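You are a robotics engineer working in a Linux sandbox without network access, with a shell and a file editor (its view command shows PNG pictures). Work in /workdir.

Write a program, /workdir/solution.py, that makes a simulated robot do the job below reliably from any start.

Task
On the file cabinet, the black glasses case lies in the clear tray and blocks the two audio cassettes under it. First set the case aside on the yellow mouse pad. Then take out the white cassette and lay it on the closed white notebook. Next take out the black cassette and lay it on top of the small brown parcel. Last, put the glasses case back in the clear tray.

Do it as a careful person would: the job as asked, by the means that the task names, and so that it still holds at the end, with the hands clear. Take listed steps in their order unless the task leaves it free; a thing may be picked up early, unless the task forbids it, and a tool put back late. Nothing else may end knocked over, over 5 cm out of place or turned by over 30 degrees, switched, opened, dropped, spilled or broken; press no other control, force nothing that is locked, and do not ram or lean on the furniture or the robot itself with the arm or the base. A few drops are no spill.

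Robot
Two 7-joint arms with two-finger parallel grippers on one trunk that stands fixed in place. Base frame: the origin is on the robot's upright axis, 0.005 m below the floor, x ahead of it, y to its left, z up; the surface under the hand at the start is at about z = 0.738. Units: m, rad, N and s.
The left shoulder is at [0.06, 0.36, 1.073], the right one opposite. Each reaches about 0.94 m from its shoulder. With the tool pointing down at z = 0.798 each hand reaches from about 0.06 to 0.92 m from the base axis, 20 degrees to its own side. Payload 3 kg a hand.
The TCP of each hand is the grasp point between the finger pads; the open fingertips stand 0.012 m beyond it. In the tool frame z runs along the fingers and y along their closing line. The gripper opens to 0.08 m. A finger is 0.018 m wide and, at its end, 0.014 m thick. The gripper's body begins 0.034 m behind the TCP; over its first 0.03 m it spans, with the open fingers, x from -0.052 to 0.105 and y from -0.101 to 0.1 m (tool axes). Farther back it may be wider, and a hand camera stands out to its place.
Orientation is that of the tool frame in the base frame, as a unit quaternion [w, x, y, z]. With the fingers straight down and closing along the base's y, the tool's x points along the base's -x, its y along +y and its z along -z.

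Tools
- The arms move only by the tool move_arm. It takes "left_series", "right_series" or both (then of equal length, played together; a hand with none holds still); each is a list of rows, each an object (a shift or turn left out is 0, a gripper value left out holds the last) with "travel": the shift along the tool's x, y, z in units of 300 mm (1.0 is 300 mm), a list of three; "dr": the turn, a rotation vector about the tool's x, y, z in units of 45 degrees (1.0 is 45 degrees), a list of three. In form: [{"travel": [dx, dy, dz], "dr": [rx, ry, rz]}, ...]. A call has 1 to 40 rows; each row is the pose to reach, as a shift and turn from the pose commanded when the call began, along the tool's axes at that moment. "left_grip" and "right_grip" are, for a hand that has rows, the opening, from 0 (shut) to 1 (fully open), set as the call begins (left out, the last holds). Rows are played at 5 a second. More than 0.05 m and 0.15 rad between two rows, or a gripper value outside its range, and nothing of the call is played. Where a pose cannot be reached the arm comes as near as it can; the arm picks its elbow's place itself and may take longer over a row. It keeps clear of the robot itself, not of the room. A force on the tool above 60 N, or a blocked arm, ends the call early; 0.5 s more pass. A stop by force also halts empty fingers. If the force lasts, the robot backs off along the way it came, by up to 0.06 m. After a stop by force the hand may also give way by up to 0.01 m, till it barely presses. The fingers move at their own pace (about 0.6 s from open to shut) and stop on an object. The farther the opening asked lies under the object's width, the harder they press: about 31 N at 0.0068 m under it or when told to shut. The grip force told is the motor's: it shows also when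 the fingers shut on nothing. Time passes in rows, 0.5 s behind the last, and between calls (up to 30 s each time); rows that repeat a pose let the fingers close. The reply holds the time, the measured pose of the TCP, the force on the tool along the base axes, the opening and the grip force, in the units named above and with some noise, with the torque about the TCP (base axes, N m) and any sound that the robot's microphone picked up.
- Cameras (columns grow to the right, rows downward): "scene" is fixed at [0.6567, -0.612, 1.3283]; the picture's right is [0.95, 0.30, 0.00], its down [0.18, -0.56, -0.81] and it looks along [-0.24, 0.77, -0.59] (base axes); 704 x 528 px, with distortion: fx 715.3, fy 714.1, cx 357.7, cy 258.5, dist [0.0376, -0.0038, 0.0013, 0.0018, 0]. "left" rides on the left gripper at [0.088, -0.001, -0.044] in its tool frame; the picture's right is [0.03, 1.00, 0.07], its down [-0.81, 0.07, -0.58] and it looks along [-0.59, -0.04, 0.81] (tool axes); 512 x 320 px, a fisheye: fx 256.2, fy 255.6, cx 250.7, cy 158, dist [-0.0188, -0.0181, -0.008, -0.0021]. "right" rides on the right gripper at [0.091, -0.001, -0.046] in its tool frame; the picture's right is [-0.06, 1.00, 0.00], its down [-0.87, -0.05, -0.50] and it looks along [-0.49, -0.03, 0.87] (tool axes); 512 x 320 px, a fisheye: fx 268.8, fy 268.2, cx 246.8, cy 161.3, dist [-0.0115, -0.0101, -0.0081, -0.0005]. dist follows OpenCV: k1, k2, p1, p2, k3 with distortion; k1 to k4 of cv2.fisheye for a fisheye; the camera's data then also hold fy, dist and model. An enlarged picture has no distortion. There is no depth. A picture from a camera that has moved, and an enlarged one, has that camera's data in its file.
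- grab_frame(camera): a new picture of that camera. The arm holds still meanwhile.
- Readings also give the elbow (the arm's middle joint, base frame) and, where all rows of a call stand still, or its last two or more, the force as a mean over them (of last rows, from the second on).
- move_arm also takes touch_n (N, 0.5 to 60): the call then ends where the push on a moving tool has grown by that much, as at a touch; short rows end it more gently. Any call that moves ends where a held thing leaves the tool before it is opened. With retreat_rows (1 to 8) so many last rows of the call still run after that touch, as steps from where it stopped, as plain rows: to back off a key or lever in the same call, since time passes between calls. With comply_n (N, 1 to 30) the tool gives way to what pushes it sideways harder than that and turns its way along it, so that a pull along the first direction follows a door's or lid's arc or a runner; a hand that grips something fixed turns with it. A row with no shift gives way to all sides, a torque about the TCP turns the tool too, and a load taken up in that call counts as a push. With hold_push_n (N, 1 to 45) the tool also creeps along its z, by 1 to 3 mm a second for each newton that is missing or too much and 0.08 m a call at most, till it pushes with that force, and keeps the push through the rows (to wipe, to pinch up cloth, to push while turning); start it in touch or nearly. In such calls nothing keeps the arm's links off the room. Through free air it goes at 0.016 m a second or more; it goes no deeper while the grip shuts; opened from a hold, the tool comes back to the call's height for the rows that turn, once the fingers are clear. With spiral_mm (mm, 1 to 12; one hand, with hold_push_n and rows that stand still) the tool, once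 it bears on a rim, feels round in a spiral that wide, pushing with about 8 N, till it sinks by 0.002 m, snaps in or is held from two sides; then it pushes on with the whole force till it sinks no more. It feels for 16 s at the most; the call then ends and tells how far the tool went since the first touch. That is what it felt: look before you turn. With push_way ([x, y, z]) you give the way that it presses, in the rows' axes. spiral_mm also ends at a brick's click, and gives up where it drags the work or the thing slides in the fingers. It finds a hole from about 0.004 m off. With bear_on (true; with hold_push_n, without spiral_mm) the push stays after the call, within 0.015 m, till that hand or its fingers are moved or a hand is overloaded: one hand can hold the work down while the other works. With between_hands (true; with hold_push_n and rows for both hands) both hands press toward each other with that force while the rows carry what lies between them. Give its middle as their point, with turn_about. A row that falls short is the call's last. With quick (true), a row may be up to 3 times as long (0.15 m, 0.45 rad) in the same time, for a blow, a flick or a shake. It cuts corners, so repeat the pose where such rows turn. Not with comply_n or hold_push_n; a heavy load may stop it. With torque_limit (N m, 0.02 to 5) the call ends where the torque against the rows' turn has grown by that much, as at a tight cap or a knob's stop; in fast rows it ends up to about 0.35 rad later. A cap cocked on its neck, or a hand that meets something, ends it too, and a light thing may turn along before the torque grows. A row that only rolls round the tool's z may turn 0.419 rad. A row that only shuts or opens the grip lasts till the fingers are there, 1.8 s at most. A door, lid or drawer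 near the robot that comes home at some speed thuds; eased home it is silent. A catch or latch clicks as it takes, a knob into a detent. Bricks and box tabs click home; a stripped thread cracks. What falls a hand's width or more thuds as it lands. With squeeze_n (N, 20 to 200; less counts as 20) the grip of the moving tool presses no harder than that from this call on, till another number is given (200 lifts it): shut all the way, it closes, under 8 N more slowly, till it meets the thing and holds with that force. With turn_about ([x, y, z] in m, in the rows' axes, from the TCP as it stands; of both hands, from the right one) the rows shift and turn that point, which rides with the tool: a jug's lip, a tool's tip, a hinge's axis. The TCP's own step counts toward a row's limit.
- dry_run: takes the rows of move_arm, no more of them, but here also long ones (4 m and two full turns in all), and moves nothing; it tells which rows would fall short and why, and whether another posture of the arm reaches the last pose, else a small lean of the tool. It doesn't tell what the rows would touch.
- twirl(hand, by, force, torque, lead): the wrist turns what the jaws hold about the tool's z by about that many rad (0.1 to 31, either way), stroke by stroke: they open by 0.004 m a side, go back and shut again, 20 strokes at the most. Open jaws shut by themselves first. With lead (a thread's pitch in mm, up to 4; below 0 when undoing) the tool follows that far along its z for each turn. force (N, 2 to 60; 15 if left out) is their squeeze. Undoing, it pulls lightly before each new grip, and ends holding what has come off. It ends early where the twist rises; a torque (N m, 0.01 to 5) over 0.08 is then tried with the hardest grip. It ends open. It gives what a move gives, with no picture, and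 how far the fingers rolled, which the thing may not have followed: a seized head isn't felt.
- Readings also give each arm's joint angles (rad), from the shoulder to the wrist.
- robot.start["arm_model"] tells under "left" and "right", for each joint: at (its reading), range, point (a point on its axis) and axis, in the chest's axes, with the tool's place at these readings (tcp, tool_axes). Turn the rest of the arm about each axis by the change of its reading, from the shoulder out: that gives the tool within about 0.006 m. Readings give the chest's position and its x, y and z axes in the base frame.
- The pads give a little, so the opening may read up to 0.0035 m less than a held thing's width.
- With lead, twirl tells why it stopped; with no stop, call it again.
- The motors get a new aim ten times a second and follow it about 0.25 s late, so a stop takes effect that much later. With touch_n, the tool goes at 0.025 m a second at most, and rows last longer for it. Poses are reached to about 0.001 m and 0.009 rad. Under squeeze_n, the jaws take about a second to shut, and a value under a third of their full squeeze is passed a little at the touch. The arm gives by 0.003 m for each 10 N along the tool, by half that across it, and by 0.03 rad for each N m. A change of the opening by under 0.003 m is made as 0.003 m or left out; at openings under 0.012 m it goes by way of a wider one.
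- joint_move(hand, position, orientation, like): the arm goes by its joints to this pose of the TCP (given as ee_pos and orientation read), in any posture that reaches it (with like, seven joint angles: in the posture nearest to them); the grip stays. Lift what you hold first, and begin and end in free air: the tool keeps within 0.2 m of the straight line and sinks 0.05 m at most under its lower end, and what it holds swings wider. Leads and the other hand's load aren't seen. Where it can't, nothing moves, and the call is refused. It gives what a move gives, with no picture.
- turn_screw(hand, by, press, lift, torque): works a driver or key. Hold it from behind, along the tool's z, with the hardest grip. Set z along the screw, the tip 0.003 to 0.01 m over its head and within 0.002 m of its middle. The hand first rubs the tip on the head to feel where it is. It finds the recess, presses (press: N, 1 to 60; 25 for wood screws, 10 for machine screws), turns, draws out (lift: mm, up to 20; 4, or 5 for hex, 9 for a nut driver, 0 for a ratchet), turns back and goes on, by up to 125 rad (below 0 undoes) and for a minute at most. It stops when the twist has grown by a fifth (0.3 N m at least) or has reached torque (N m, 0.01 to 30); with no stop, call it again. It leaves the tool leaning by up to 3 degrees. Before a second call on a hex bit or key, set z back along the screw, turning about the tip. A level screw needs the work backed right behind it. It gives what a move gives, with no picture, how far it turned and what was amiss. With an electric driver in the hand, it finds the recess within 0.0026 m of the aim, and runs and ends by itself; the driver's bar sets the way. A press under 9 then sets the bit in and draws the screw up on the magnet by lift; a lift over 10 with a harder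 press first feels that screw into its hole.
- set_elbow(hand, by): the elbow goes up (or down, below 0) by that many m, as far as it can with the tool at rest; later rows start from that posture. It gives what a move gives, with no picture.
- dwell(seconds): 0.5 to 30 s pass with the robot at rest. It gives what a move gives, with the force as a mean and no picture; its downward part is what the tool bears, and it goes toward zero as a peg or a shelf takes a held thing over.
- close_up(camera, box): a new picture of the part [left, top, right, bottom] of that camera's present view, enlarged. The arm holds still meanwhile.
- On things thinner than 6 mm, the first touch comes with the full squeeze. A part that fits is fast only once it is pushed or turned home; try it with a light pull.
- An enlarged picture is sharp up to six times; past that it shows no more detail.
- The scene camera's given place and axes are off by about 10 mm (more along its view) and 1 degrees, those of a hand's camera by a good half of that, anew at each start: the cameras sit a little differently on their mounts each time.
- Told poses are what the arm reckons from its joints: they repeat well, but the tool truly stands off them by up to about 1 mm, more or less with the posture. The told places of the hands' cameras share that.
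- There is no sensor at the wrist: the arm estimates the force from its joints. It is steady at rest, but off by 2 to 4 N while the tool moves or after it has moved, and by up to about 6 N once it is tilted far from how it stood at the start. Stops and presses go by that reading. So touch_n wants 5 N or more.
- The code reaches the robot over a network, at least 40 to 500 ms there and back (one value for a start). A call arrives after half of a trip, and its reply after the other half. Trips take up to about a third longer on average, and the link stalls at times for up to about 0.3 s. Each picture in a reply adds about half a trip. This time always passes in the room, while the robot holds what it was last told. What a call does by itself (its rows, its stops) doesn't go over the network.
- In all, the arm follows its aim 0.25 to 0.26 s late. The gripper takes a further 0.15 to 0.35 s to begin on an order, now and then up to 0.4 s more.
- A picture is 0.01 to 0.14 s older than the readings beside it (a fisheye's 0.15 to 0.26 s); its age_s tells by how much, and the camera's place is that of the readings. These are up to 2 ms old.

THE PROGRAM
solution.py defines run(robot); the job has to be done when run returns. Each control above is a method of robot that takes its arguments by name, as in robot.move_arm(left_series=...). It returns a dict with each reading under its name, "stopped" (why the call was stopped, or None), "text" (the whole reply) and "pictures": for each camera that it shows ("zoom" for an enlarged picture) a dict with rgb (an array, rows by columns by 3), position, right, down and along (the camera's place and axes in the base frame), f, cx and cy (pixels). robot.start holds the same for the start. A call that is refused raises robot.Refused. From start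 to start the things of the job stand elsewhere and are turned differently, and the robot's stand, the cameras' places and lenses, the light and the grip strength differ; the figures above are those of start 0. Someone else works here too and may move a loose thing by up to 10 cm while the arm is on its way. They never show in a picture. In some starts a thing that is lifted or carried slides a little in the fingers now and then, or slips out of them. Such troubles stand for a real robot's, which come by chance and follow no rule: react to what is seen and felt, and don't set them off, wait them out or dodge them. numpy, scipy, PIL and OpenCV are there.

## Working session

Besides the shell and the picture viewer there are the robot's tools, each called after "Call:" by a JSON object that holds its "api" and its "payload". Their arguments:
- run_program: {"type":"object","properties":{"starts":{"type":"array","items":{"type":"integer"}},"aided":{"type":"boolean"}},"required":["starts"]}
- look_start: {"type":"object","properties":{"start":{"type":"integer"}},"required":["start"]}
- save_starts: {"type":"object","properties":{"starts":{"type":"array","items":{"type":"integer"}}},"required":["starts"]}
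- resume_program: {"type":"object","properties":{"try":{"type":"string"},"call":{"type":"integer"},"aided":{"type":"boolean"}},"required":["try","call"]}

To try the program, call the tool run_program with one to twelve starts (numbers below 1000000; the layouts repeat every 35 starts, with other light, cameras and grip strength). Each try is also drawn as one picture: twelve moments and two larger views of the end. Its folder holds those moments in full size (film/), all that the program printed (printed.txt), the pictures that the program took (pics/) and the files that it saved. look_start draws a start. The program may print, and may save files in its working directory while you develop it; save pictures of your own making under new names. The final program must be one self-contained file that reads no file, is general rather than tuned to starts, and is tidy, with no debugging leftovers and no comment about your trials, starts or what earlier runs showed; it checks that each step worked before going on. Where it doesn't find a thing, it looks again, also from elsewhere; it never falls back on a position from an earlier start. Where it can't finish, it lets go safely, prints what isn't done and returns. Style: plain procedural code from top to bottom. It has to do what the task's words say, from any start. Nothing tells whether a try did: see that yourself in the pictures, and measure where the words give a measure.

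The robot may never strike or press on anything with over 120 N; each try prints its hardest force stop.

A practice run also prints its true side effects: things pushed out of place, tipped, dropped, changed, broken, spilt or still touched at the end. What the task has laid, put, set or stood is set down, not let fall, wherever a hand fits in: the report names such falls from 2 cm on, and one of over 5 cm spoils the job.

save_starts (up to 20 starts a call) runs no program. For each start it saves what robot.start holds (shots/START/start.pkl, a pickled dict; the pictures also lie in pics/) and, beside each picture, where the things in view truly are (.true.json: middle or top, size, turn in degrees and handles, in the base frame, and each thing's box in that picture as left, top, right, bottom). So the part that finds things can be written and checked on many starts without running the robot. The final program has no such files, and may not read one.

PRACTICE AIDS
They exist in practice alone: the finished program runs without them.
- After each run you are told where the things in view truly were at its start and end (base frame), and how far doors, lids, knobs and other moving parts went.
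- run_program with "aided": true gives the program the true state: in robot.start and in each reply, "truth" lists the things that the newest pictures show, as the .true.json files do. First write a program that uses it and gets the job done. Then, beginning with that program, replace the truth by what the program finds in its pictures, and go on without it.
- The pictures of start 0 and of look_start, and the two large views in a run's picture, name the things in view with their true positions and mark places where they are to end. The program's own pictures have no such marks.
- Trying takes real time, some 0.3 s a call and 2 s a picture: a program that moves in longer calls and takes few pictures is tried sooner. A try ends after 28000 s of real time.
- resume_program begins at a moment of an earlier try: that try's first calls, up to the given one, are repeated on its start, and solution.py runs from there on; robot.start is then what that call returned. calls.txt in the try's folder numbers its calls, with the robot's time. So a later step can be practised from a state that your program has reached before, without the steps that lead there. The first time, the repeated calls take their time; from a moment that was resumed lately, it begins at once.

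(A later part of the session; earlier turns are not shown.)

View /workdir/runs/005_start6/film.png

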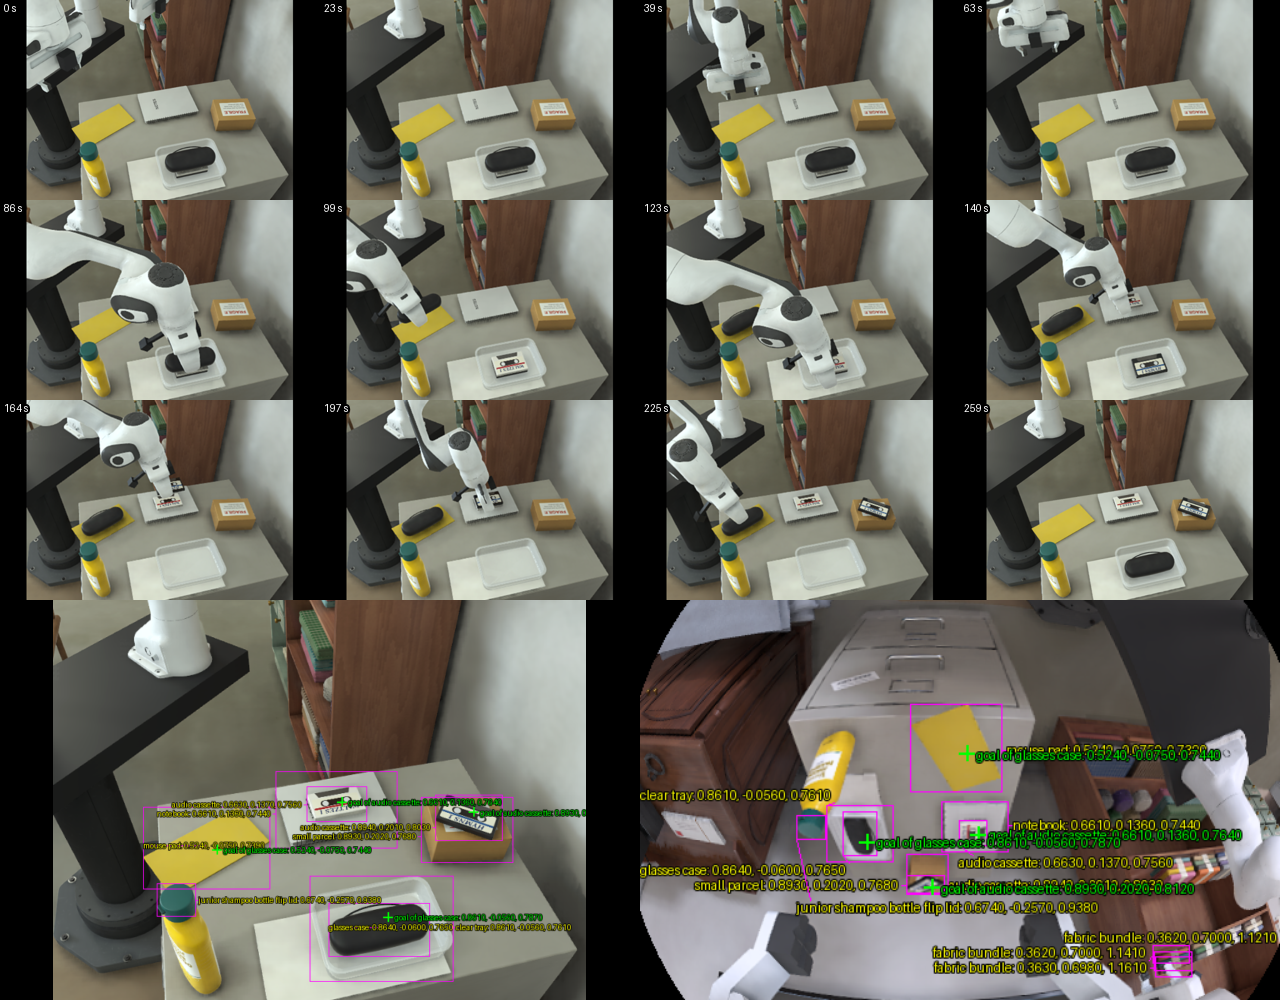

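Call:
{"api": "run_program", "payload": {"starts": [1,2,3,5,7,9,11,13,14,15,16,19], "aided": true}}

```text
start 1: the program crashed; ended at 107 s after 64 calls; force stops 0; side effects: glasses case on the floor; glasses case was dropped, not set down; glasses case was let fall 71 cm into its place; picture: runs/006_start1/film.png
truly, at the start (base frame, m): glasses case middle [0.748, 0.109, 0.777], turned -130.0 degrees; mouse pad middle [0.502, 0.081, 0.729], turned -40.0 degrees; audio cassette middle [0.748, 0.109, 0.752], turned -130.0 degrees; notebook middle [0.549, 0.252, 0.734], turned -127.0 degrees; audio cassette middle [0.748, 0.109, 0.741], turned -130.0 degrees; small parcel middle [0.659, 0.39, 0.758], turned -25.0 degrees; clear tray middle [0.748, 0.109, 0.752], turned -40.0 degrees; conditioner bottle flip lid middle [0.849, 0.314, 0.928], turned to -0.0 degrees (shut 0.0, open 150.0); supplement bottle middle [0.768, 0.523, 0.775], turned -85.0 degrees; conditioner bottle middle [0.849, 0.314, 0.825], turned 97.0 degrees; writing pad middle [0.725, 0.063, 0.73], turned -40.0 degrees; supplement bottle middle [0.848, 0.455, 0.775], turned 54.0 degrees
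truly, at the end (base frame, m): glasses case middle [0.304, -0.005, 0.017], turned 101.0 degrees; mouse pad middle [0.502, 0.081, 0.729], turned -40.0 degrees; audio cassette middle [0.748, 0.109, 0.752], turned -130.0 degrees; notebook middle [0.549, 0.252, 0.734], turned -127.0 degrees; audio cassette middle [0.748, 0.109, 0.741], turned -130.0 degrees; small parcel middle [0.659, 0.39, 0.758], turned -25.0 degrees; clear tray middle [0.748, 0.109, 0.752], turned -40.0 degrees; writing pad middle [0.725, 0.063, 0.73], turned -40.0 degrees; conditioner bottle flip lid middle [0.849, 0.314, 0.928], turned to -0.0 degrees (shut 0.0, open 150.0); conditioner bottle middle [0.849, 0.314, 0.825], turned 97.0 degrees
truly, parts that move: conditioner bottle flip lid turns from 0 (shut) to 150 (open) degrees: -0 at the start, -0 to -0 on the way, -0 at the end
case -> pad left cost 0.43 lean 0 shift 0.000 t 74.6
   down False [0.2 0.5 1.1] 0.0799
   grip 0.0536 0.064 34.8
   lifted in-hand shift [ 0.3 -1.8 -4.5] tilt 58 w 0.049
   carried in-hand shift [ 0.1 -1.5 -2.7] tilt 66 w 0.0472
   set True [ 0.9  0.  14.7]
  MOVED case 0.099 t 104.0 tilt 51 yaw 140.0 140.0
case -> pad left cost 0.30 lean 0 shift 0.000 t 104.0
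tight route -0.009
  MOVED case 0.86 t 106.4 tilt 162 yaw 106.0 140.0
  MOVED case 0.007 t 106.4 tilt 169 yaw 101.0 106.0
Traceback (most recent call last):
  File "solution.py", line 354, in run
    transfer(name, place)
    ~~~~~~~~^^^^^^^^^^^^^
  File "solution.py", line 284, in transfer
    cost, hand, g, lean, shift = plan(name, place); to = place
                                 ~~~~^^^^^^^^^^^^^
  File "solution.py", line 271, in plan
    return min(out, key=lambda o: o[0])
ValueError: min() iterable argument is empty

start 2: the program ran to its end; ended at 329 s after 200 calls; force stops 1, the hardest at 60 N; side effects: none; picture: runs/006_start2/film.png
truly, at the start (base frame, m): glasses case middle [0.804, -0.096, 0.778], turned -137.0 degrees; mouse pad middle [0.557, -0.095, 0.732], turned -47.0 degrees; audio cassette middle [0.804, -0.096, 0.754], turned -137.0 degrees; notebook middle [0.644, 0.063, 0.736], turned -155.0 degrees; audio cassette middle [0.804, -0.096, 0.743], turned -137.0 degrees; small parcel middle [0.756, 0.176, 0.76], turned -59.0 degrees; clear tray middle [0.802, -0.098, 0.753], turned -47.0 degrees; writing pad middle [0.777, -0.139, 0.732], turned -47.0 degrees
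truly, at the end (base frame, m): glasses case middle [0.79, -0.079, 0.756], turned -137.0 degrees; mouse pad middle [0.557, -0.095, 0.732], turned -47.0 degrees; audio cassette middle [0.644, 0.063, 0.748], turned -155.0 degrees; notebook middle [0.644, 0.063, 0.736], turned -155.0 degrees; audio cassette middle [0.756, 0.176, 0.796], turned 121.0 degrees; small parcel middle [0.756, 0.176, 0.76], turned -59.0 degrees; clear tray middle [0.801, -0.091, 0.753], turned -45.0 degrees; fabric bundle middle [0.405, 0.736, 1.153], turned -49.0 degrees; fabric bundle middle [0.405, 0.738, 1.133], turned -45.0 degrees; fabric bundle middle [0.404, 0.737, 1.113], turned -47.0 degrees
case -> pad right cost 0.37 lean 0 shift 0.010 t 81.9
   down False [ 0.2 -0.2  0.4] 0.08
   grip 0.0646 0.06 39.3
   lifted in-hand shift [-0.4 -4.6  0.8] tilt 0 w 0.0646
   carried in-hand shift [ 0.2 -4.6  0.9] tilt 0 w 0.0646
   set True [ 0.3 -0.1  0.2]
  MOVED case 0.004 t 110.6 tilt 0 yaw 133.0 133.0
white -> notebook right cost 0.43 lean 0 shift 0.010 t 110.6
   down (False, False) [ 0.3 -0.1 -0.9] 0.0674
   grip 0.063 0.064 39.7
   lifted in-hand shift [-0.2  0.2 -0.9] tilt 0 w 0.063
   carried in-hand shift [-0.1 -0.5 -1. ] tilt 1 w 0.063
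   set True [ 0.9  0.3 -0.3]
black -> white right cost 0.29 lean 0 shift 0.010 t 144.0
   down (False, False) [ 0.7 -0.8  0.5] 0.067
   grip 0.063 0.064 39.8
   lifted in-hand shift [-0.   0.1  0.5] tilt 1 w 0.063
   carried in-hand shift [-0.  -0.2  0.3] tilt 0 w 0.063
   set True [0.9 0.8 0.6]
black -> parcel left cost 0.43 lean 0 shift 0.000 t 175.9
   down (False, False) [-0.1  0.  -0.1] 0.067
   grip 0.063 0.064 39.8
   lifted in-hand shift [-0.3  0.3 -0.9] tilt 1 w 0.063
   carried in-hand shift [ 0.3  0.1 -0. ] tilt 1 w 0.063
   set True [ 0.3  0.  -2.3]
case -> tray right cost 0.37 lean 0 shift 0.010 t 216.8
   down False [0.1 0.4 0. ] 0.08
   grip 0.0563 0.06 39.4
   lifted in-hand shift [-1.4  0.6 -0.7] tilt 3 w 0.0563
   carried in-hand shift [-1.   0.2 -0.5] tilt 3 w 0.0562
   set True [ 0.2  1.  -0.9]
  MOVED case 0.02 t 255.4 tilt 15 yaw -138.0 -137.0
case -> tray right cost 0.23 lean 0 shift 0.010 t 255.4
   down True [ 0.1  0.3 28.2] 0.08
   grip 0.005 0.06 3.6
   LOST? 265.8 None 0.0061 ['stops so far: 1, the hardest at 60 N']
  MOVED tray 0.009 t 270.8 tilt 0 yaw -46.0 43.0
case -> tray right cost 0.23 lean 0 shift 0.010 t 270.8
   down True [ 0.1  0.6 28.1] 0.0798
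   grip 0.0 0.06 31.0
   LOST? 282.3 None 0.0 ['stops so far: 1, the hardest at 60 N']
  MOVED tray 0.009 t 286.9 tilt 0 yaw -46.0 44.0
case -> tray right cost 0.27 lean 0 shift 0.010 t 286.9
   down True [ 0.   0.3 28.2] 0.0795
   grip 0.0 0.06 31.3
   LOST? 298.4 None 0.0 ['stops so far: 1, the hardest at 60 N']
  MOVED tray 0.006 t 303.1 tilt 0 yaw -44.0 44.0
case -> tray right cost 0.24 lean 0 shift 0.010 t 303.1
   down True [-0.2 -0.2 27.9] 0.0795
   grip 0.0 0.06 31.2
   LOST? 315.0 None 0.0 ['stops so far: 1, the hardest at 60 N']

start 3: the program ran to its end; ended at 276 s after 146 calls; force stops 0; side effects: none; picture: runs/006_start3/film.png
truly, at the start (base frame, m): glasses case middle [0.826, -0.072, 0.782], turned -137.0 degrees; mouse pad middle [0.479, -0.029, 0.733], turned -88.0 degrees; audio cassette middle [0.826, -0.072, 0.756], turned -137.0 degrees; notebook middle [0.668, 0.078, 0.737], turned -145.0 degrees; audio cassette middle [0.826, -0.072, 0.745], turned -137.0 degrees; small parcel middle [0.812, 0.17, 0.761], turned -166.0 degrees; clear tray middle [0.827, -0.071, 0.756], turned -47.0 degrees; succulent middle [0.61, -0.257, 0.784], turned -167.0 degrees; supplement bottle middle [0.764, 0.304, 0.778], turned -63.0 degrees; writing pad middle [0.799, -0.115, 0.733], turned -47.0 degrees
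truly, at the end (base frame, m): glasses case middle [0.827, -0.072, 0.76], turned -137.0 degrees; mouse pad middle [0.479, -0.029, 0.733], turned -88.0 degrees; audio cassette middle [0.668, 0.079, 0.749], turned -145.0 degrees; notebook middle [0.668, 0.078, 0.737], turned -145.0 degrees; audio cassette middle [0.812, 0.17, 0.797], turned -166.0 degrees; small parcel middle [0.812, 0.17, 0.761], turned -166.0 degrees; clear tray middle [0.827, -0.07, 0.756], turned -47.0 degrees; fabric bundle middle [0.356, 0.693, 1.154], turned -49.0 degrees; fabric bundle middle [0.355, 0.695, 1.134], turned -45.0 degrees; fabric bundle middle [0.355, 0.695, 1.114], turned -47.0 degrees
case -> pad right cost 0.78 lean 12 shift 0.000 t 87.6
   down False [0.6 0.6 2.6] 0.08
   grip 0.0586 0.065 27.1
   lifted in-hand shift [ 0.3 -2.  -3.5] tilt 39 w 0.0586
   carried in-hand shift [ 0.6 -1.8 -3.2] tilt 39 w 0.0586
   set True [0.  0.1 2.8]
  MOVED case 0.014 t 117.7 tilt 1 yaw -90.0 -88.0
white -> notebook right cost 0.94 lean 12 shift 0.000 t 117.7
   down (False, False) [0.2 0.4 0.1] 0.0675
   grip 0.0632 0.064 26.5
   lifted in-hand shift [-0.2 -0.5  1.2] tilt 0 w 0.0632
   carried in-hand shift [-0.3 -0.2  1.2] tilt 0 w 0.0632
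   set True [-0.2  0.6  1.3]
black -> white right cost 0.81 lean 12 shift 0.000 t 152.5
   down (False, False) [-0.4  0.1  0. ] 0.0672
   grip 0.0632 0.064 26.7
   lifted in-hand shift [-0.9 -0.5  0.2] tilt 0 w 0.0632
   carried in-hand shift [-0.4  0.3  0.1] tilt 0 w 0.0632
   set True [1.6 0.6 0.2]
black -> parcel left cost 0.42 lean 0 shift 0.000 t 185.7
   down (False, False) [-0.5  0.2  0.1] 0.067
   grip 0.0632 0.064 26.8
   lifted in-hand shift [ 0.2 -0.7  0.3] tilt 0 w 0.0632
   carried in-hand shift [ 0.3 -0.4  0. ] tilt 1 w 0.0632
   set True [ 0.9 -0.6 -1.4]
case -> tray right cost 0.92 lean 12 shift 0.000 t 227.8
   down True [ 0.4 -0.7  2.6] 0.08
   grip 0.0585 0.065 26.5
   lifted in-hand shift [-0.  -1.8 -3.7] tilt 39 w 0.0588
   carried in-hand shift [ 0.2 -1.7 -2.8] tilt 38 w 0.0586
   set True [0.3 0.1 3. ]

start 5: the program ran to its end; ended at 260 s after 181 calls; force stops 0; side effects: none; picture: runs/006_start5/film.png
truly, at the start (base frame, m): glasses case middle [0.676, -0.169, 0.79], turned 176.0 degrees; mouse pad middle [0.422, 0.114, 0.743], turned 48.0 degrees; audio cassette middle [0.676, -0.169, 0.765], turned 176.0 degrees; notebook middle [0.679, 0.058, 0.748], turned -177.0 degrees; audio cassette middle [0.676, -0.169, 0.754], turned 176.0 degrees; small parcel middle [0.867, -0.009, 0.771], turned -71.0 degrees; clear tray middle [0.674, -0.169, 0.764], turned -94.0 degrees; writing pad middle [0.625, -0.178, 0.743], turned -94.0 degrees; junior shampoo bottle flip lid middle [0.89, -0.206, 0.941], turned to -0.0 degrees (shut 0.0, open 150.0); junior shampoo bottle middle [0.89, -0.206, 0.838], turned 137.0 degrees
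truly, at the end (base frame, m): glasses case middle [0.674, -0.172, 0.768], turned 176.0 degrees; mouse pad middle [0.422, 0.114, 0.743], turned 48.0 degrees; audio cassette middle [0.679, 0.059, 0.76], turned -87.0 degrees; notebook middle [0.679, 0.058, 0.748], turned -177.0 degrees; audio cassette middle [0.867, -0.008, 0.807], turned -161.0 degrees; small parcel middle [0.867, -0.009, 0.771], turned -71.0 degrees; clear tray middle [0.675, -0.169, 0.764], turned -94.0 degrees
truly, parts that move: junior shampoo bottle flip lid turns from 0 (shut) to 150 (open) degrees: -0 at the start, -0 to -0 on the way, -0 at the end
case -> pad right cost 0.01 lean 0 shift 0.000 t 72.9
   down False [0.4 0.  0.6] 0.0799
   grip 0.0677 0.062 35.8
   lifted in-hand shift [ 0.9 -4.8  1.2] tilt 1 w 0.0677
   carried in-hand shift [1.3 0.2 2.7] tilt 7 w 0.0594
   set True [0.5 0.1 4.3]
  MOVED case 0.036 t 98.9 tilt 15 yaw -126.0 -132.0
case -> pad right cost 0.00 lean 0 shift 0.000 t 98.9
   down False [ 0.1 -0.3  0. ] 0.0799
   grip 0.067 0.062 35.2
   lifted in-hand shift [-0.3 -3.7  0. ] tilt 13 w 0.067
   carried in-hand shift [-3.4 -4.3  0.1] tilt 10 w 0.067
   set True [0.  0.7 0.3]
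  MOVED case 0.004 t 121.5 tilt 15 yaw -132.0 -132.0
white -> notebook right cost 0.12 lean 0 shift 0.000 t 121.5
   down (False, False) [-0.3  0.3 -0.2] 0.0673
   grip 0.0634 0.064 35.8
   lifted in-hand shift [-0.5  0.3 -0.2] tilt 0 w 0.0634
   LOST? 141.4 stopped in row 18 (right hand): the held thing left the tool; the commanded pose is now the measured one 0.0518 ['stopped in row 18 (right hand): the held thing left the tool; the commanded pose is now the measured one']
  MOVED white 0.238 t 145.8 tilt 0 yaw -87.0 175.0
white -> notebook right cost 0.20 lean 0 shift 0.000 t 145.8
   down (False, False) [ 0.2 -0.1 -0.5] 0.067
   grip 0.063 0.064 36.2
   lifted in-hand shift [ 0.1 -0.7  0.2] tilt 1 w 0.063
   carried in-hand shift [-0.2  0.3 -0.2] tilt 0 w 0.063
   set True [ 0.6  0.9 -0.3]
black -> white right cost 0.11 lean 0 shift 0.000 t 171.5
   down (False, False) [-0.4  0.5  0.2] 0.067
   grip 0.063 0.064 35.3
   lifted in-hand shift [-0.5  0.1 -0.1] tilt 1 w 0.063
   carried in-hand shift [ 0.  -0.4  4.5] tilt 1 w 0.0626
   set True [0.7 0.  4. ]
black -> parcel right cost 2.73 lean 18 shift 0.030 t 200.2
   down (False, False) [-0.1  0.4  0.4] 0.067
   grip 0.063 0.064 35.4
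   lifted in-hand shift [0.1 0.  0.6] tilt 0 w 0.063
   carried in-hand shift [0.9 0.2 0.7] tilt 0 w 0.063
   set True [0.3 0.6 0.6]
case -> tray right cost 0.01 lean 0 shift 0.000 t 226.1
   down False [-0.4  0.6  0.4] 0.0799
   grip 0.067 0.062 35.3
   lifted in-hand shift [ 0.5 -3.7  0.3] tilt 14 w 0.067
   carried in-hand shift [ 0.1 -4.   0.8] tilt 12 w 0.067
   set True [0.7 0.2 1.9]

start 7: the program ran to its end; ended at 296 s after 179 calls; force stops 0; side effects: none; picture: runs/006_start7/film.png
truly, at the start (base frame, m): glasses case middle [0.754, -0.06, 0.777], turned -131.0 degrees; mouse pad middle [0.508, -0.086, 0.731], turned -41.0 degrees; audio cassette middle [0.755, -0.06, 0.753], turned -131.0 degrees; notebook middle [0.556, 0.066, 0.736], turned -135.0 degrees; audio cassette middle [0.755, -0.06, 0.742], turned -131.0 degrees; small parcel middle [0.659, 0.201, 0.759], turned -60.0 degrees; clear tray middle [0.753, -0.064, 0.752], turned -41.0 degrees; supplement bottle middle [0.701, 0.359, 0.782], turned 174.0 degrees; writing pad middle [0.732, -0.107, 0.731], turned -41.0 degrees
truly, at the end (base frame, m): glasses case middle [0.744, -0.046, 0.755], turned -124.0 degrees; mouse pad middle [0.508, -0.086, 0.731], turned -41.0 degrees; audio cassette middle [0.556, 0.066, 0.747], turned -135.0 degrees; notebook middle [0.556, 0.066, 0.736], turned -135.0 degrees; audio cassette middle [0.659, 0.201, 0.795], turned -150.0 degrees; small parcel middle [0.659, 0.201, 0.759], turned -60.0 degrees; clear tray middle [0.753, -0.055, 0.752], turned -41.0 degrees; fabric bundle middle [0.268, 0.723, 1.152], turned -43.0 degrees; fabric bundle middle [0.268, 0.725, 1.132], turned -39.0 degrees; fabric bundle middle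 [0.267, 0.725, 1.112], turned -41.0 degrees
case -> pad right cost 0.16 lean 0 shift 0.000 t 87.5
   down False [0.5 0.7 0.7] 0.08
   grip 0.064 0.059 51.4
   lifted in-hand shift [ 0.1 -4.5  0.6] tilt 0 w 0.064
   carried in-hand shift [ 0.6 -4.8  1. ] tilt 1 w 0.064
   set True [-0.4 -0.5  0.7]
  MOVED case 0.005 t 117.6 tilt 0 yaw 139.0 139.0
white -> notebook right cost 0.22 lean 0 shift 0.000 t 117.6
   down (False, False) [0.4 0.7 0.4] 0.0675
   grip 0.063 0.064 51.8
   lifted in-hand shift [ 0.9 -0.1  0.4] tilt 0 w 0.063
   carried in-hand shift [ 0.4 -0.3  0.2] tilt 0 w 0.063
   set True [-0.1  0.1  0.1]
black -> parcel right cost 0.86 lean 12 shift 0.000 t 151.8
   down (False, False) [-0.2 -0.3 -0.1] 0.067
   grip 0.063 0.064 51.5
   lifted in-hand shift [-0.1 -0.1 -0.4] tilt 1 w 0.063
   carried in-hand shift [ 0.7  0.2 -0.6] tilt 1 w 0.063
   set True [ 1.   0.5 -0.1]
case -> tray right cost 0.16 lean 0 shift 0.000 t 185.5
   down False [ 0.4 -0.1  0.1] 0.08
   grip 0.0555 0.059 51.3
   lifted in-hand shift [-0.  -0.6 -0.9] tilt 3 w 0.0555
   carried in-hand shift [-0.4 -0.2 -0.7] tilt 3 w 0.0555
   set True [ 0.8  0.9 -0.4]
  MOVED case 0.019 t 219.3 tilt 1 yaw -124.0 -131.0
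case -> tray right cost 0.05 lean 0 shift 0.000 t 219.3
   down True [-0.2 -0.7 28.7] 0.08
   grip 0.0 0.059 40.0
   LOST? 230.3 None 0.0 []
case -> tray right cost 0.05 lean 0 shift 0.000 t 235.2
   down True [ 0.6 -0.2 28.7] 0.08
   grip 0.0 0.059 40.3
   LOST? 247.7 None 0.0 []
case -> tray right cost 0.05 lean 0 shift 0.000 t 252.5
   down True [ 0.6 -0.1 28.9] 0.08
   grip 0.0 0.059 36.7
   LOST? 264.8 None 0.0 []
case -> tray right cost 0.05 lean 0 shift 0.000 t 269.6
   down True [ 0.3  0.1 28.7] 0.0795
   grip 0.0 0.059 39.6
   LOST? 282.2 None 0.0 []

start 9: the program ran to its end; ended at 213 s after 137 calls; force stops 0; side effects: glasses case was dropped, not set down; glasses case was let fall 32 cm into its place; picture: runs/006_start9/film.png
truly, at the start (base frame, m): glasses case middle [0.755, -0.026, 0.778], turned -137.0 degrees; mouse pad middle [0.507, -0.024, 0.729], turned -47.0 degrees; audio cassette middle [0.755, -0.026, 0.753], turned -137.0 degrees; notebook middle [0.576, 0.127, 0.734], turned -125.0 degrees; audio cassette middle [0.755, -0.026, 0.742], turned -137.0 degrees; small parcel middle [0.799, 0.196, 0.758], turned 0.0 degrees; clear tray middle [0.756, -0.025, 0.752], turned -47.0 degrees; supplement bottle middle [0.633, 0.305, 0.781], turned 92.0 degrees; supplement bottle middle [0.713, 0.373, 0.775], turned 110.0 degrees; writing pad middle [0.727, -0.07, 0.73], turned -47.0 degrees
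truly, at the end (base frame, m): glasses case middle [0.728, 0.02, 0.756], turned -134.0 degrees; mouse pad middle [0.51, -0.021, 0.729], turned -47.0 degrees; audio cassette middle [0.577, 0.127, 0.746], turned 145.0 degrees; notebook middle [0.576, 0.127, 0.734], turned -125.0 degrees; audio cassette middle [0.799, 0.196, 0.793], turned 180.0 degrees; small parcel middle [0.799, 0.196, 0.758], turned 0.0 degrees; clear tray middle [0.743, -0.008, 0.752], turned -45.0 degrees; fabric bundle middle [0.313, 0.763, 1.151], turned -49.0 degrees; fabric bundle middle [0.313, 0.765, 1.131], turned -46.0 degrees; fabric bundle middle [0.312, 0.765, 1.111], turned -47.0 degrees
case -> pad right cost 0.19 lean 0 shift 0.000 t 75.6
   down False [-0.5  0.6  1. ] 0.08
   grip 0.0571 0.065 19.7
   lifted in-hand shift [-0.9 -2.1 -2.9] tilt 58 w 0.0504
   carried in-hand shift [-0.3 -2.  -0.9] tilt 73 w 0.0456
   set True [ 0.5  0.6 19.9]
white -> notebook right cost 0.17 lean 0 shift 0.000 t 99.3
   down (False, False) [-1.  -0.3  0.1] 0.0668
   grip 0.0634 0.064 19.9
   lifted in-hand shift [-1.1  0.1  0.7] tilt 0 w 0.0634
   carried in-hand shift [-0.8 -0.1  0.7] tilt 0 w 0.0634
   set True [ 0.2 -0.1  0.8]
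black -> parcel left cost 1.06 lean 0 shift 0.010 t 128.0
   down (False, False) [0.2 0.1 0.3] 0.067
   grip 0.0634 0.064 19.9
   lifted in-hand shift [ 0.5 -0.4  0.4] tilt 0 w 0.0634
   carried in-hand shift [ 0.7 -0.1  2.9] tilt 4 w 0.0634
   set True [ 0.1 -0.1  7.9]
case -> tray right cost 0.18 lean 0 shift 0.000 t 162.6
   down False [ 0.6 -0.1  0.8] 0.0798
   grip 0.0573 0.065 20.4
   lifted in-hand shift [ 0.2 -1.9 -0.5] tilt 66 w 0.0483
   carried in-hand shift [ 0.  -0.9 -0.4] tilt 74 w 0.0456
   set True [ 0.7  0.4 20.4]
  MOVED case 0.106 t 195.2 tilt 65 yaw -137.0 -137.0
case -> tray right cost 0.02 lean 0 shift 0.000 t 195.2
tight route -0.011
  MOVED case 0.076 t 197.6 tilt 66 yaw -137.0 -137.0
case -> tray right cost 0.02 lean 0 shift 0.000 t 197.6
tight route -0.011
  MOVED case 0.076 t 200.1 tilt 66 yaw -137.0 -137.0
case -> tray right cost 0.02 lean 0 shift 0.000 t 200.1
tight route -0.01
  MOVED case 0.077 t 202.5 tilt 66 yaw -137.0 -137.0
case -> tray right cost 0.33 lean 6 shift 0.000 t 202.5
tight route -0.008
  MOVED case 0.339 t 206.6 tilt 165 yaw -134.0 -137.0
  MOVED tray 0.021 t 206.6 tilt 0 yaw -45.0 43.0

start 11: the program ran to its end; ended at 207 s after 139 calls; force stops 0; side effects: none; picture: runs/006_start11/film.png
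truly, at the start (base frame, m): glasses case middle [0.762, -0.078, 0.786], turned -129.0 degrees; mouse pad middle [0.516, -0.112, 0.739], turned -39.0 degrees; audio cassette middle [0.762, -0.078, 0.761], turned -129.0 degrees; notebook middle [0.623, 0.012, 0.743], turned 148.0 degrees; audio cassette middle [0.762, -0.078, 0.75], turned -129.0 degrees; small parcel middle [0.63, 0.252, 0.767], turned 44.0 degrees; clear tray middle [0.761, -0.08, 0.761], turned -39.0 degrees; writing pad middle [0.741, -0.126, 0.739], turned -39.0 degrees; supplement bottle middle [0.768, 0.183, 0.784], turned 98.0 degrees; supplement bottle middle [0.847, 0.303, 0.79], turned -84.0 degrees
truly, at the end (base frame, m): glasses case middle [0.771, -0.088, 0.764], turned -129.0 degrees; mouse pad middle [0.516, -0.112, 0.739], turned -39.0 degrees; audio cassette middle [0.623, 0.012, 0.755], turned -122.0 degrees; notebook middle [0.623, 0.013, 0.743], turned 148.0 degrees; audio cassette middle [0.629, 0.252, 0.803], turned -136.0 degrees; small parcel middle [0.63, 0.252, 0.767], turned 44.0 degrees; clear tray middle [0.762, -0.079, 0.761], turned -39.0 degrees; fabric bundle middle [0.268, 0.711, 1.16], turned -41.0 degrees; fabric bundle middle [0.267, 0.713, 1.14], turned -37.0 degrees; fabric bundle middle [0.267, 0.713, 1.12], turned -39.0 degrees
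case -> pad right cost 0.15 lean 0 shift 0.000 t 71.8
   down False [ 0.  -0.1 -0.2] 0.08
   grip 0.0595 0.062 27.2
   lifted in-hand shift [0.2 0.3 2.7] tilt 7 w 0.0594
   carried in-hand shift [-0.3  0.3  2.8] tilt 7 w 0.0594
   set True [0.3 0.5 4.9]
  MOVED case 0.031 t 97.2 tilt 0 yaw 147.0 141.0
case -> pad right cost 0.23 lean 0 shift 0.000 t 97.2
   down True [0.2 0.  7.6] 0.08
   grip 0.0594 0.062 27.9
   lifted in-hand shift [0.8 0.1 4.3] tilt 25 w 0.0594
   carried in-hand shift [0.3 0.5 4.3] tilt 25 w 0.0594
   set True [ 0.9 -0.6  6.9]
white -> notebook right cost 0.04 lean 0 shift 0.000 t 118.1
   down (False, False) [-1.  -0.1  0.3] 0.0673
   grip 0.0631 0.064 27.6
   lifted in-hand shift [0.3 0.2 0.2] tilt 0 w 0.0631
   carried in-hand shift [-0.   0.  -0.3] tilt 0 w 0.0631
   set True [0.4 0.6 0.4]
black -> parcel right cost 0.92 lean 12 shift 0.010 t 145.2
   down (False, False) [ 0.8 -0.4  0.2] 0.0672
   grip 0.0631 0.064 28.1
   lifted in-hand shift [ 0.4  0.3 -0.5] tilt 1 w 0.0631
   carried in-hand shift [ 0.6  0.1 -0.7] tilt 0 w 0.0631
   set True [ 0.1  0.  -0.8]
case -> tray right cost 0.14 lean 0 shift 0.000 t 172.8
   down False [ 0.2 -0.3 -0.1] 0.08
   grip 0.055 0.062 27.6
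   lifted in-hand shift [-0.6 -0.9 -4.3] tilt 40 w 0.0552
   carried in-hand shift [-1.1 -0.6 -3.7] tilt 43 w 0.0544
   set True [0.6 0.6 2.1]
  MOVED case 0.013 t 200.6 tilt 1 yaw -129.0 -129.0

start 13: the program ran to its end; ended at 204 s after 121 calls; force stops 0; side effects: none; picture: runs/006_start13/film.png
truly, at the start (base frame, m): glasses case middle [0.795, -0.114, 0.785], turned -137.0 degrees; mouse pad middle [0.547, -0.112, 0.737], turned -47.0 degrees; audio cassette middle [0.795, -0.114, 0.76], turned -137.0 degrees; notebook middle [0.633, 0.042, 0.742], turned -150.0 degrees; audio cassette middle [0.795, -0.114, 0.749], turned -137.0 degrees; small parcel middle [0.742, 0.177, 0.766], turned -47.0 degrees; clear tray middle [0.795, -0.114, 0.759], turned -47.0 degrees; writing pad middle [0.767, -0.157, 0.738], turned -47.0 degrees; lid middle [0.985, 0.031, 0.988], turned -158.0 degrees
truly, at the end (base frame, m): glasses case middle [0.799, -0.115, 0.763], turned -137.0 degrees; mouse pad middle [0.547, -0.112, 0.737], turned -47.0 degrees; audio cassette middle [0.632, 0.043, 0.754], turned -150.0 degrees; notebook middle [0.633, 0.042, 0.742], turned -150.0 degrees; audio cassette middle [0.742, 0.177, 0.801], turned -137.0 degrees; small parcel middle [0.743, 0.177, 0.766], turned -47.0 degrees; clear tray middle [0.795, -0.114, 0.759], turned -47.0 degrees; fabric bundle middle [0.397, 0.718, 1.159], turned -49.0 degrees; fabric bundle middle [0.397, 0.72, 1.139], turned -45.0 degrees; fabric bundle middle [0.396, 0.72, 1.119], turned -47.0 degrees
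case -> pad right cost 0.16 lean 0 shift 0.000 t 77.9
   down False [-0.4  0.2  0.6] 0.08
   grip 0.0683 0.063 45.0
   lifted in-hand shift [-0.1 -4.   0.4] tilt 0 w 0.0683
   carried in-hand shift [ 1.6 -4.4  1.6] tilt 0 w 0.0683
   set True [0.3 0.3 1.1]
  MOVED case 0.004 t 105.5 tilt 0 yaw 133.0 133.0
white -> notebook right cost 0.22 lean 0 shift 0.000 t 105.5
   down (False, False) [ 0.2 -0.4  0.3] 0.0672
   grip 0.063 0.064 45.1
   lifted in-hand shift [-0.4  0.8 -0.1] tilt 0 w 0.063
   carried in-hand shift [-0.1  1.   0.6] tilt 0 w 0.063
   set True [-0.3  0.2  0.3]
black -> parcel right cost 1.98 lean 18 shift 0.020 t 135.4
   down (False, False) [-0.3 -0.1 -0.1] 0.067
   grip 0.063 0.064 44.8
   lifted in-hand shift [-0.4  0.2  0.2] tilt 0 w 0.063
   carried in-hand shift [0.  0.1 0.1] tilt 0 w 0.063
   set True [ 0.3 -0.1 -1.1]
case -> tray right cost 0.16 lean 0 shift 0.000 t 165.8
   down False [-0.2  0.  -0.4] 0.0798
   grip 0.0674 0.063 44.7
   lifted in-hand shift [-0.6 -4.  -0.6] tilt 15 w 0.0674
   carried in-hand shift [-2.5 -3.5  0.6] tilt 12 w 0.0674
   set True [-0.2  0.   0.8]
  MOVED case 0.004 t 196.9 tilt 15 yaw -137.0 -137.0

start 14: the program ran to its end; ended at 349 s after 199 calls; force stops 0; side effects: none; picture: runs/006_start14/film.png
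truly, at the start (base frame, m): glasses case middle [0.763, 0.015, 0.773], turned -129.0 degrees; mouse pad middle [0.518, -0.018, 0.726], turned -39.0 degrees; audio cassette middle [0.763, 0.015, 0.749], turned -129.0 degrees; notebook middle [0.562, 0.143, 0.731], turned -123.0 degrees; audio cassette middle [0.763, 0.015, 0.738], turned -129.0 degrees; small parcel middle [0.678, 0.274, 0.755], turned -55.0 degrees; clear tray middle [0.762, 0.013, 0.748], turned -39.0 degrees; writing pad middle [0.742, -0.032, 0.727], turned -39.0 degrees
truly, at the end (base frame, m): glasses case middle [0.749, 0.034, 0.751], turned -130.0 degrees; mouse pad middle [0.518, -0.018, 0.726], turned -39.0 degrees; audio cassette middle [0.611, 0.105, 0.743], turned -123.0 degrees; notebook middle [0.61, 0.105, 0.731], turned -123.0 degrees; audio cassette middle [0.678, 0.275, 0.79], turned 125.0 degrees; small parcel middle [0.678, 0.274, 0.755], turned -55.0 degrees; clear tray middle [0.759, 0.025, 0.748], turned -38.0 degrees
case -> pad right cost 0.49 lean 6 shift 0.000 t 90.4
   down False [ 0.1 -0.4  0.2] 0.08
   grip 0.0589 0.06 22.0
   lifted in-hand shift [-0.7  0.4 -0.8] tilt 3 w 0.0589
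   carried in-hand shift [-0.5 -0.3 -0.1] tilt 3 w 0.059
   set True [0.1 0.  0.6]
  MOVED case 0.034 t 122.0 tilt 15 yaw 145.0 141.0
case -> pad right cost 0.29 lean 0 shift 0.000 t 122.0
   down True [0.4 0.5 3.4] 0.0797
   grip 0.0663 0.06 23.8
  MOVED notebook 0.061 t 135.9 tilt 0 yaw -123.0 -33.0
   lifted in-hand shift [-0.3 -4.2  4.6] tilt 0 w 0.0663
   carried in-hand shift [-0.8 -4.8  3.3] tilt 2 w 0.0664
   set True [1.  0.8 4.8]
  MOVED case 0.005 t 149.8 tilt 0 yaw 141.0 141.0
white -> notebook right cost 0.54 lean 6 shift 0.000 t 149.8
   down (False, False) [ 0.5 -0.6 -0.3] 0.0673
   grip 0.0633 0.064 24.1
   lifted in-hand shift [0.5 0.1 0.6] tilt 1 w 0.0633
   carried in-hand shift [ 0.2 -0.5  2.4] tilt 0 w 0.0631
   set True [0.7 0.  2.7]
black -> parcel left cost 0.69 lean 0 shift 0.000 t 184.2
   down (False, False) [ 0.7 -0.1  0.7] 0.067
   grip 0.0633 0.064 24.2
   lifted in-hand shift [ 0.6 -0.4  1. ] tilt 0 w 0.0633
   carried in-hand shift [0.5 0.4 0.6] tilt 0 w 0.0633
   set True [0.5 0.5 0.2]
case -> tray right cost 0.49 lean 6 shift 0.000 t 227.6
   down False [-0.1  0.4  0. ] 0.08
   grip 0.067 0.06 24.4
   lifted in-hand shift [-0.4 -0.3 -0.5] tilt 4 w 0.0588
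   carried in-hand shift [-0.1 -0.3  0. ] tilt 4 w 0.0588
   set True [1.  0.3 0.2]
  MOVED case 0.021 t 268.1 tilt 14 yaw -127.0 -129.0
case -> tray right cost 0.35 lean 6 shift 0.000 t 268.1
   down True [ 0.6  0.3 29.9] 0.0797
   grip 0.0 0.06 18.7
   LOST? 279.8 None 0.0 []
  MOVED tray 0.007 t 284.8 tilt 0 yaw -39.0 51.0
case -> tray right cost 0.35 lean 6 shift 0.000 t 284.8
   down True [ 0.7  0.  29.6] 0.08
   grip 0.0 0.06 18.7
   LOST? 297.9 None 0.0 []
  MOVED tray 0.008 t 303.1 tilt 0 yaw -38.0 51.0
case -> tray right cost 0.44 lean 6 shift 0.000 t 303.1
   down True [ 0.7  0.2 29.7] 0.08
   grip 0.0 0.06 19.0
   LOST? 315.8 None 0.0 []
  MOVED tray 0.006 t 320.8 tilt 0 yaw -39.0 52.0
case -> tray right cost 0.42 lean 6 shift 0.000 t 320.8
   down True [-0.4  1.  25.7] 0.08
   grip 0.0 0.06 16.6
   LOST? 334.0 None 0.0 []

start 15: the program ran to its end; ended at 244 s after 141 calls; force stops 0; side effects: none; picture: runs/006_start15/film.png
truly, at the start (base frame, m): glasses case middle [0.752, -0.175, 0.787], turned -140.0 degrees; mouse pad middle [0.505, -0.163, 0.74], turned -50.0 degrees; audio cassette middle [0.752, -0.175, 0.763], turned -140.0 degrees; notebook middle [0.593, -0.014, 0.745], turned -134.0 degrees; audio cassette middle [0.752, -0.175, 0.752], turned -140.0 degrees; small parcel middle [0.72, 0.112, 0.768], turned -52.0 degrees; clear tray middle [0.751, -0.177, 0.762], turned -50.0 degrees; writing pad middle [0.723, -0.218, 0.74], turned -50.0 degrees
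truly, at the end (base frame, m): glasses case middle [0.752, -0.18, 0.766], turned -140.0 degrees; mouse pad middle [0.505, -0.163, 0.74], turned -50.0 degrees; audio cassette middle [0.593, -0.014, 0.757], turned 136.0 degrees; notebook middle [0.593, -0.014, 0.745], turned -134.0 degrees; audio cassette middle [0.72, 0.112, 0.804], turned -142.0 degrees; small parcel middle [0.72, 0.112, 0.768], turned -52.0 degrees; clear tray middle [0.752, -0.176, 0.762], turned -50.0 degrees; fabric bundle middle [0.393, 0.674, 1.161], turned -51.0 degrees; fabric bundle middle [0.393, 0.676, 1.141], turned -48.0 degrees; fabric bundle middle [0.393, 0.676, 1.121], turned -50.0 degrees
case -> pad right cost 0.16 lean 0 shift 0.000 t 76.8
   down False [0.5 0.  0.3] 0.0801
   grip 0.0584 0.062 64.8
   lifted in-hand shift [ 0.5 -1.1 -0.6] tilt 3 w 0.0584
   carried in-hand shift [ 0.1 -0.3 -1.3] tilt 4 w 0.0581
   set True [1.  0.5 0.5]
  MOVED case 0.042 t 104.2 tilt 15 yaw 119.0 130.0
case -> pad left cost 0.31 lean 0 shift 0.000 t 104.2
   down False [0.2 0.1 0.1] 0.0801
   grip 0.0661 0.062 65.8
   lifted in-hand shift [-0.1 -4.4 -0.3] tilt 14 w 0.0661
   carried in-hand shift [-0.6 -4.  -0.3] tilt 14 w 0.0661
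   set True [ 1.1 -0.1  0.4]
white -> notebook right cost 0.18 lean 0 shift 0.000 t 137.2
   down (False, False) [0.2 0.1 0.3] 0.0672
   grip 0.0626 0.064 65.5
   lifted in-hand shift [0.4 0.4 1.1] tilt 0 w 0.0626
   carried in-hand shift [ 0.4 -0.4  0.8] tilt 0 w 0.0626
   set True [ 0.3 -0.3  1. ]
black -> parcel right cost 0.70 lean 6 shift 0.000 t 175.1
   down (False, False) [0.1 0.1 0. ] 0.0668
   grip 0.0626 0.064 65.7
   lifted in-hand shift [-0.1 -0.3  0.6] tilt 0 w 0.0626
   carried in-hand shift [-0.3 -0.1 -0.1] tilt 0 w 0.0626
   set True [0.  0.  0.8]
case -> tray right cost 0.16 lean 0 shift 0.000 t 206.5
   down False [ 0.3 -0.1 -0.3] 0.0798
   grip 0.0661 0.062 64.8
   lifted in-hand shift [ 1.  -4.3 -0.4] tilt 13 w 0.0661
   carried in-hand shift [ 1.2 -5.  -0.5] tilt 13 w 0.0661
   set True [ 0.7  0.4 -0.1]

start 16: the program ran to its end; ended at 282 s after 190 calls; force stops 0; side effects: none; picture: runs/006_start16/film.png
truly, at the start (base frame, m): glasses case middle [0.868, -0.103, 0.786], turned -138.0 degrees; mouse pad middle [0.57, -0.109, 0.737], turned 6.0 degrees; audio cassette middle [0.869, -0.103, 0.76], turned -138.0 degrees; notebook middle [0.707, 0.048, 0.742], turned -135.0 degrees; audio cassette middle [0.869, -0.103, 0.749], turned -138.0 degrees; small parcel middle [0.818, 0.206, 0.766], turned -17.0 degrees; clear tray middle [0.869, -0.102, 0.76], turned -48.0 degrees; supplement bottle middle [0.69, -0.308, 0.789], turned 65.0 degrees; writing pad middle [0.84, -0.146, 0.738], turned -48.0 degrees; supplement bottle middle [0.926, 0.086, 0.789], turned -138.0 degrees
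truly, at the end (base frame, m): glasses case middle [0.864, -0.091, 0.764], turned -133.0 degrees; mouse pad middle [0.57, -0.109, 0.737], turned 6.0 degrees; audio cassette middle [0.707, 0.049, 0.753], turned 136.0 degrees; notebook middle [0.707, 0.048, 0.742], turned -135.0 degrees; audio cassette middle [0.819, 0.205, 0.801], turned 163.0 degrees; small parcel middle [0.818, 0.206, 0.766], turned -17.0 degrees; clear tray middle [0.869, -0.102, 0.76], turned -48.0 degrees; fabric bundle middle [0.424, 0.68, 1.159], turned -50.0 degrees; fabric bundle middle [0.424, 0.682, 1.139], turned -47.0 degrees; fabric bundle middle [0.424, 0.682, 1.119], turned -48.0 degrees
case -> pad right cost 1.39 lean 18 shift 0.010 t 74.2
   down False [0.7 0.2 2.8] 0.08
   grip 0.0568 0.065 59.3
  MOVED white 0.01 t 86.0 tilt 0 yaw -137.0 -138.0
   lifted in-hand shift [-1.6 -1.2 -1.3] tilt 55 w 0.0522
   carried in-hand shift [-1.5 -0.  -1. ] tilt 55 w 0.0522
   set True [ 1.   0.2 11.8]
  MOVED case 0.027 t 98.2 tilt 0 yaw -175.0 -174.0
case -> pad right cost 0.02 lean 0 shift 0.000 t 98.2
   down False [0.1 0.7 1. ] 0.08
   grip 0.0502 0.065 57.2
   LOST? 108.7 stopped in row 6 (right hand): the held thing left the tool; the commanded pose is now the measured one 0.0 ['stopped in row 6 (right hand): the held thing left the tool; the commanded pose is now the measured one']
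  MOVED case 0.017 t 112.9 tilt 0 yaw -172.0 -175.0
case -> pad right cost 0.02 lean 0 shift 0.000 t 112.9
   down False [-0.2  0.2  0.3] 0.0796
   grip 0.0518 0.065 64.0
   LOST? 124.4 None 0.0376 []
  MOVED case 0.056 t 128.9 tilt 165 yaw 179.0 -172.0
case -> pad right cost 0.04 lean 0 shift 0.000 t 128.9
   down True [0.2 0.5 6.6] 0.08
   grip 0.0604 0.065 65.1
   lifted in-hand shift [-1.7  1.9  5.8] tilt 177 w 0.0604
   carried in-hand shift [-1.   2.2  6.2] tilt 177 w 0.0604
   set True [0.9 0.5 7. ]
white -> notebook right cost 2.05 lean 18 shift 0.020 t 151.1
   down (False, False) [-0.4 -0.4 -0.1] 0.0664
   grip 0.0628 0.064 65.1
   lifted in-hand shift [-0.5  0.2 -0.2] tilt 1 w 0.0628
   carried in-hand shift [ 0.3  0.4 -0.1] tilt 0 w 0.0628
   set True [0.4 0.4 0. ]
black -> white right cost 1.71 lean 18 shift 0.010 t 179.4
   down (False, False) [0.1 0.1 0.2] 0.0668
   grip 0.0628 0.064 64.7
   lifted in-hand shift [ 0.3 -0.3  0. ] tilt 0 w 0.0628
   carried in-hand shift [2.2 1.1 1.3] tilt 4 w 0.0628
   set True [0.3 0.4 1.4]
black -> parcel left cost 0.31 lean 0 shift 0.000 t 207.6
   down (False, False) [-0.1  0.2 -0.1] 0.067
   grip 0.0628 0.064 64.7
   lifted in-hand shift [-0.5 -0.2  2.2] tilt 0 w 0.0624
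   carried in-hand shift [-0.5 -0.   7.1] tilt 0 w 0.0624
   set True [ 0.5 -0.6  5.5]
case -> tray right cost 1.54 lean 18 shift 0.010 t 242.3
   down True [-0.7  0.4  2.7] 0.0798
   grip 0.056 0.065 64.1
   lifted in-hand shift [-2.7  2.   1.8] tilt 138 w 0.052
   carried in-hand shift [-3.3  0.4  0.8] tilt 138 w 0.052
   set True [ 0.7  0.2 13.6]
  MOVED case 0.012 t 275.3 tilt 165 yaw -133.0 -138.0

start 19: the program crashed; ended at 133 s after 95 calls; force stops 1, the hardest at 60 N; side effects: glasses case on the floor; file cabinet top is still touched; glasses case was dropped, not set down; picture: runs/006_start19/film.png
truly, at the start (base frame, m): glasses case middle [0.703, -0.094, 0.791], turned -139.0 degrees; mouse pad middle [0.442, -0.076, 0.744], turned 150.0 degrees; audio cassette middle [0.703, -0.094, 0.767], turned -139.0 degrees; notebook middle [0.578, 0.102, 0.749], turned 112.0 degrees; audio cassette middle [0.703, -0.094, 0.756], turned -139.0 degrees; small parcel middle [0.805, 0.248, 0.772], turned 124.0 degrees; clear tray middle [0.702, -0.095, 0.766], turned -49.0 degrees; writing pad middle [0.674, -0.137, 0.744], turned -49.0 degrees
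truly, at the end (base frame, m): glasses case middle [0.428, -0.363, 0.031], turned -128.0 degrees; mouse pad middle [0.442, -0.076, 0.744], turned 150.0 degrees; audio cassette middle [0.703, -0.094, 0.767], turned -139.0 degrees; notebook middle [0.578, 0.102, 0.749], turned 112.0 degrees; audio cassette middle [0.703, -0.094, 0.756], turned -139.0 degrees; small parcel middle [0.805, 0.248, 0.772], turned 124.0 degrees; clear tray middle [0.702, -0.095, 0.766], turned -49.0 degrees; file cabinet top drawer top [0.697, 0.019, 0.742], turned -139.0 degrees; writing pad middle [0.674, -0.137, 0.744], turned -49.0 degrees
case -> pad right cost 0.13 lean 0 shift 0.000 t 71.8
   down False [-0.2 -0.3 -0.1] 0.08
   grip 0.0591 0.062 36.6
   lifted in-hand shift [ 0. -0. -1.] tilt 2 w 0.0591
   carried in-hand shift [-0.5  0.2 -1.6] tilt 2 w 0.0591
   set True [ 0.2  0.2 -1.7]
  MOVED case 0.034 t 95.4 tilt 15 yaw 154.0 150.0
case -> pad right cost 0.23 lean 0 shift 0.000 t 95.4
   down False [-0.2  0.6 -0.4] 0.0798
   grip 0.0483 0.062 36.9
   LOST? 104.8 stopped in row 5 (right hand): the held thing left the tool; the commanded pose is now the measured one 0.0 ['stopped in row 5 (right hand): the held thing left the tool; the commanded pose is now the measured one']
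  MOVED case 0.014 t 108.7 tilt 15 yaw 154.0 154.0
case -> pad right cost 0.24 lean 0 shift 0.000 t 108.7
   down False [-0.3  0.4  0.3] 0.08
   grip 0.0473 0.062 36.4
   lifted in-hand shift [-1.4 -1.7 -3.5] tilt 62 w 0.0462
   carried in-hand shift [-1.3 -1.9 -3.2] tilt 67 w 0.0448
   set True [-0.1  0.6 15.7]
  MOVED case 0.168 t 128.2 tilt 86 yaw 137.0 150.0
  MOVED case 0.213 t 128.2 tilt 138 yaw 129.0 137.0
case -> pad right cost 0.28 lean 0 shift 0.000 t 128.2
  MOVED case 0.455 t 132.4 tilt 180 yaw -128.0 129.0
Traceback (most recent call last):
  File "solution.py", line 354, in run
    transfer(name, place)
    ~~~~~~~~^^^^^^^^^^^^^
  File "solution.py", line 284, in transfer
    cost, hand, g, lean, shift = plan(name, place); to = place
                                 ~~~~^^^^^^^^^^^^^
  File "solution.py", line 271, in plan
    return min(out, key=lambda o: o[0])
ValueError: min() iterable argument is empty
```

```bash
cd /workdir; ls runs
```

```text
002_start0
003_start1
004_start7
005_start6
006_start1
006_start11
006_start13
006_start14
006_start15
006_start16
006_start19
006_start2
006_start3
006_start5
006_start7
006_start9
```

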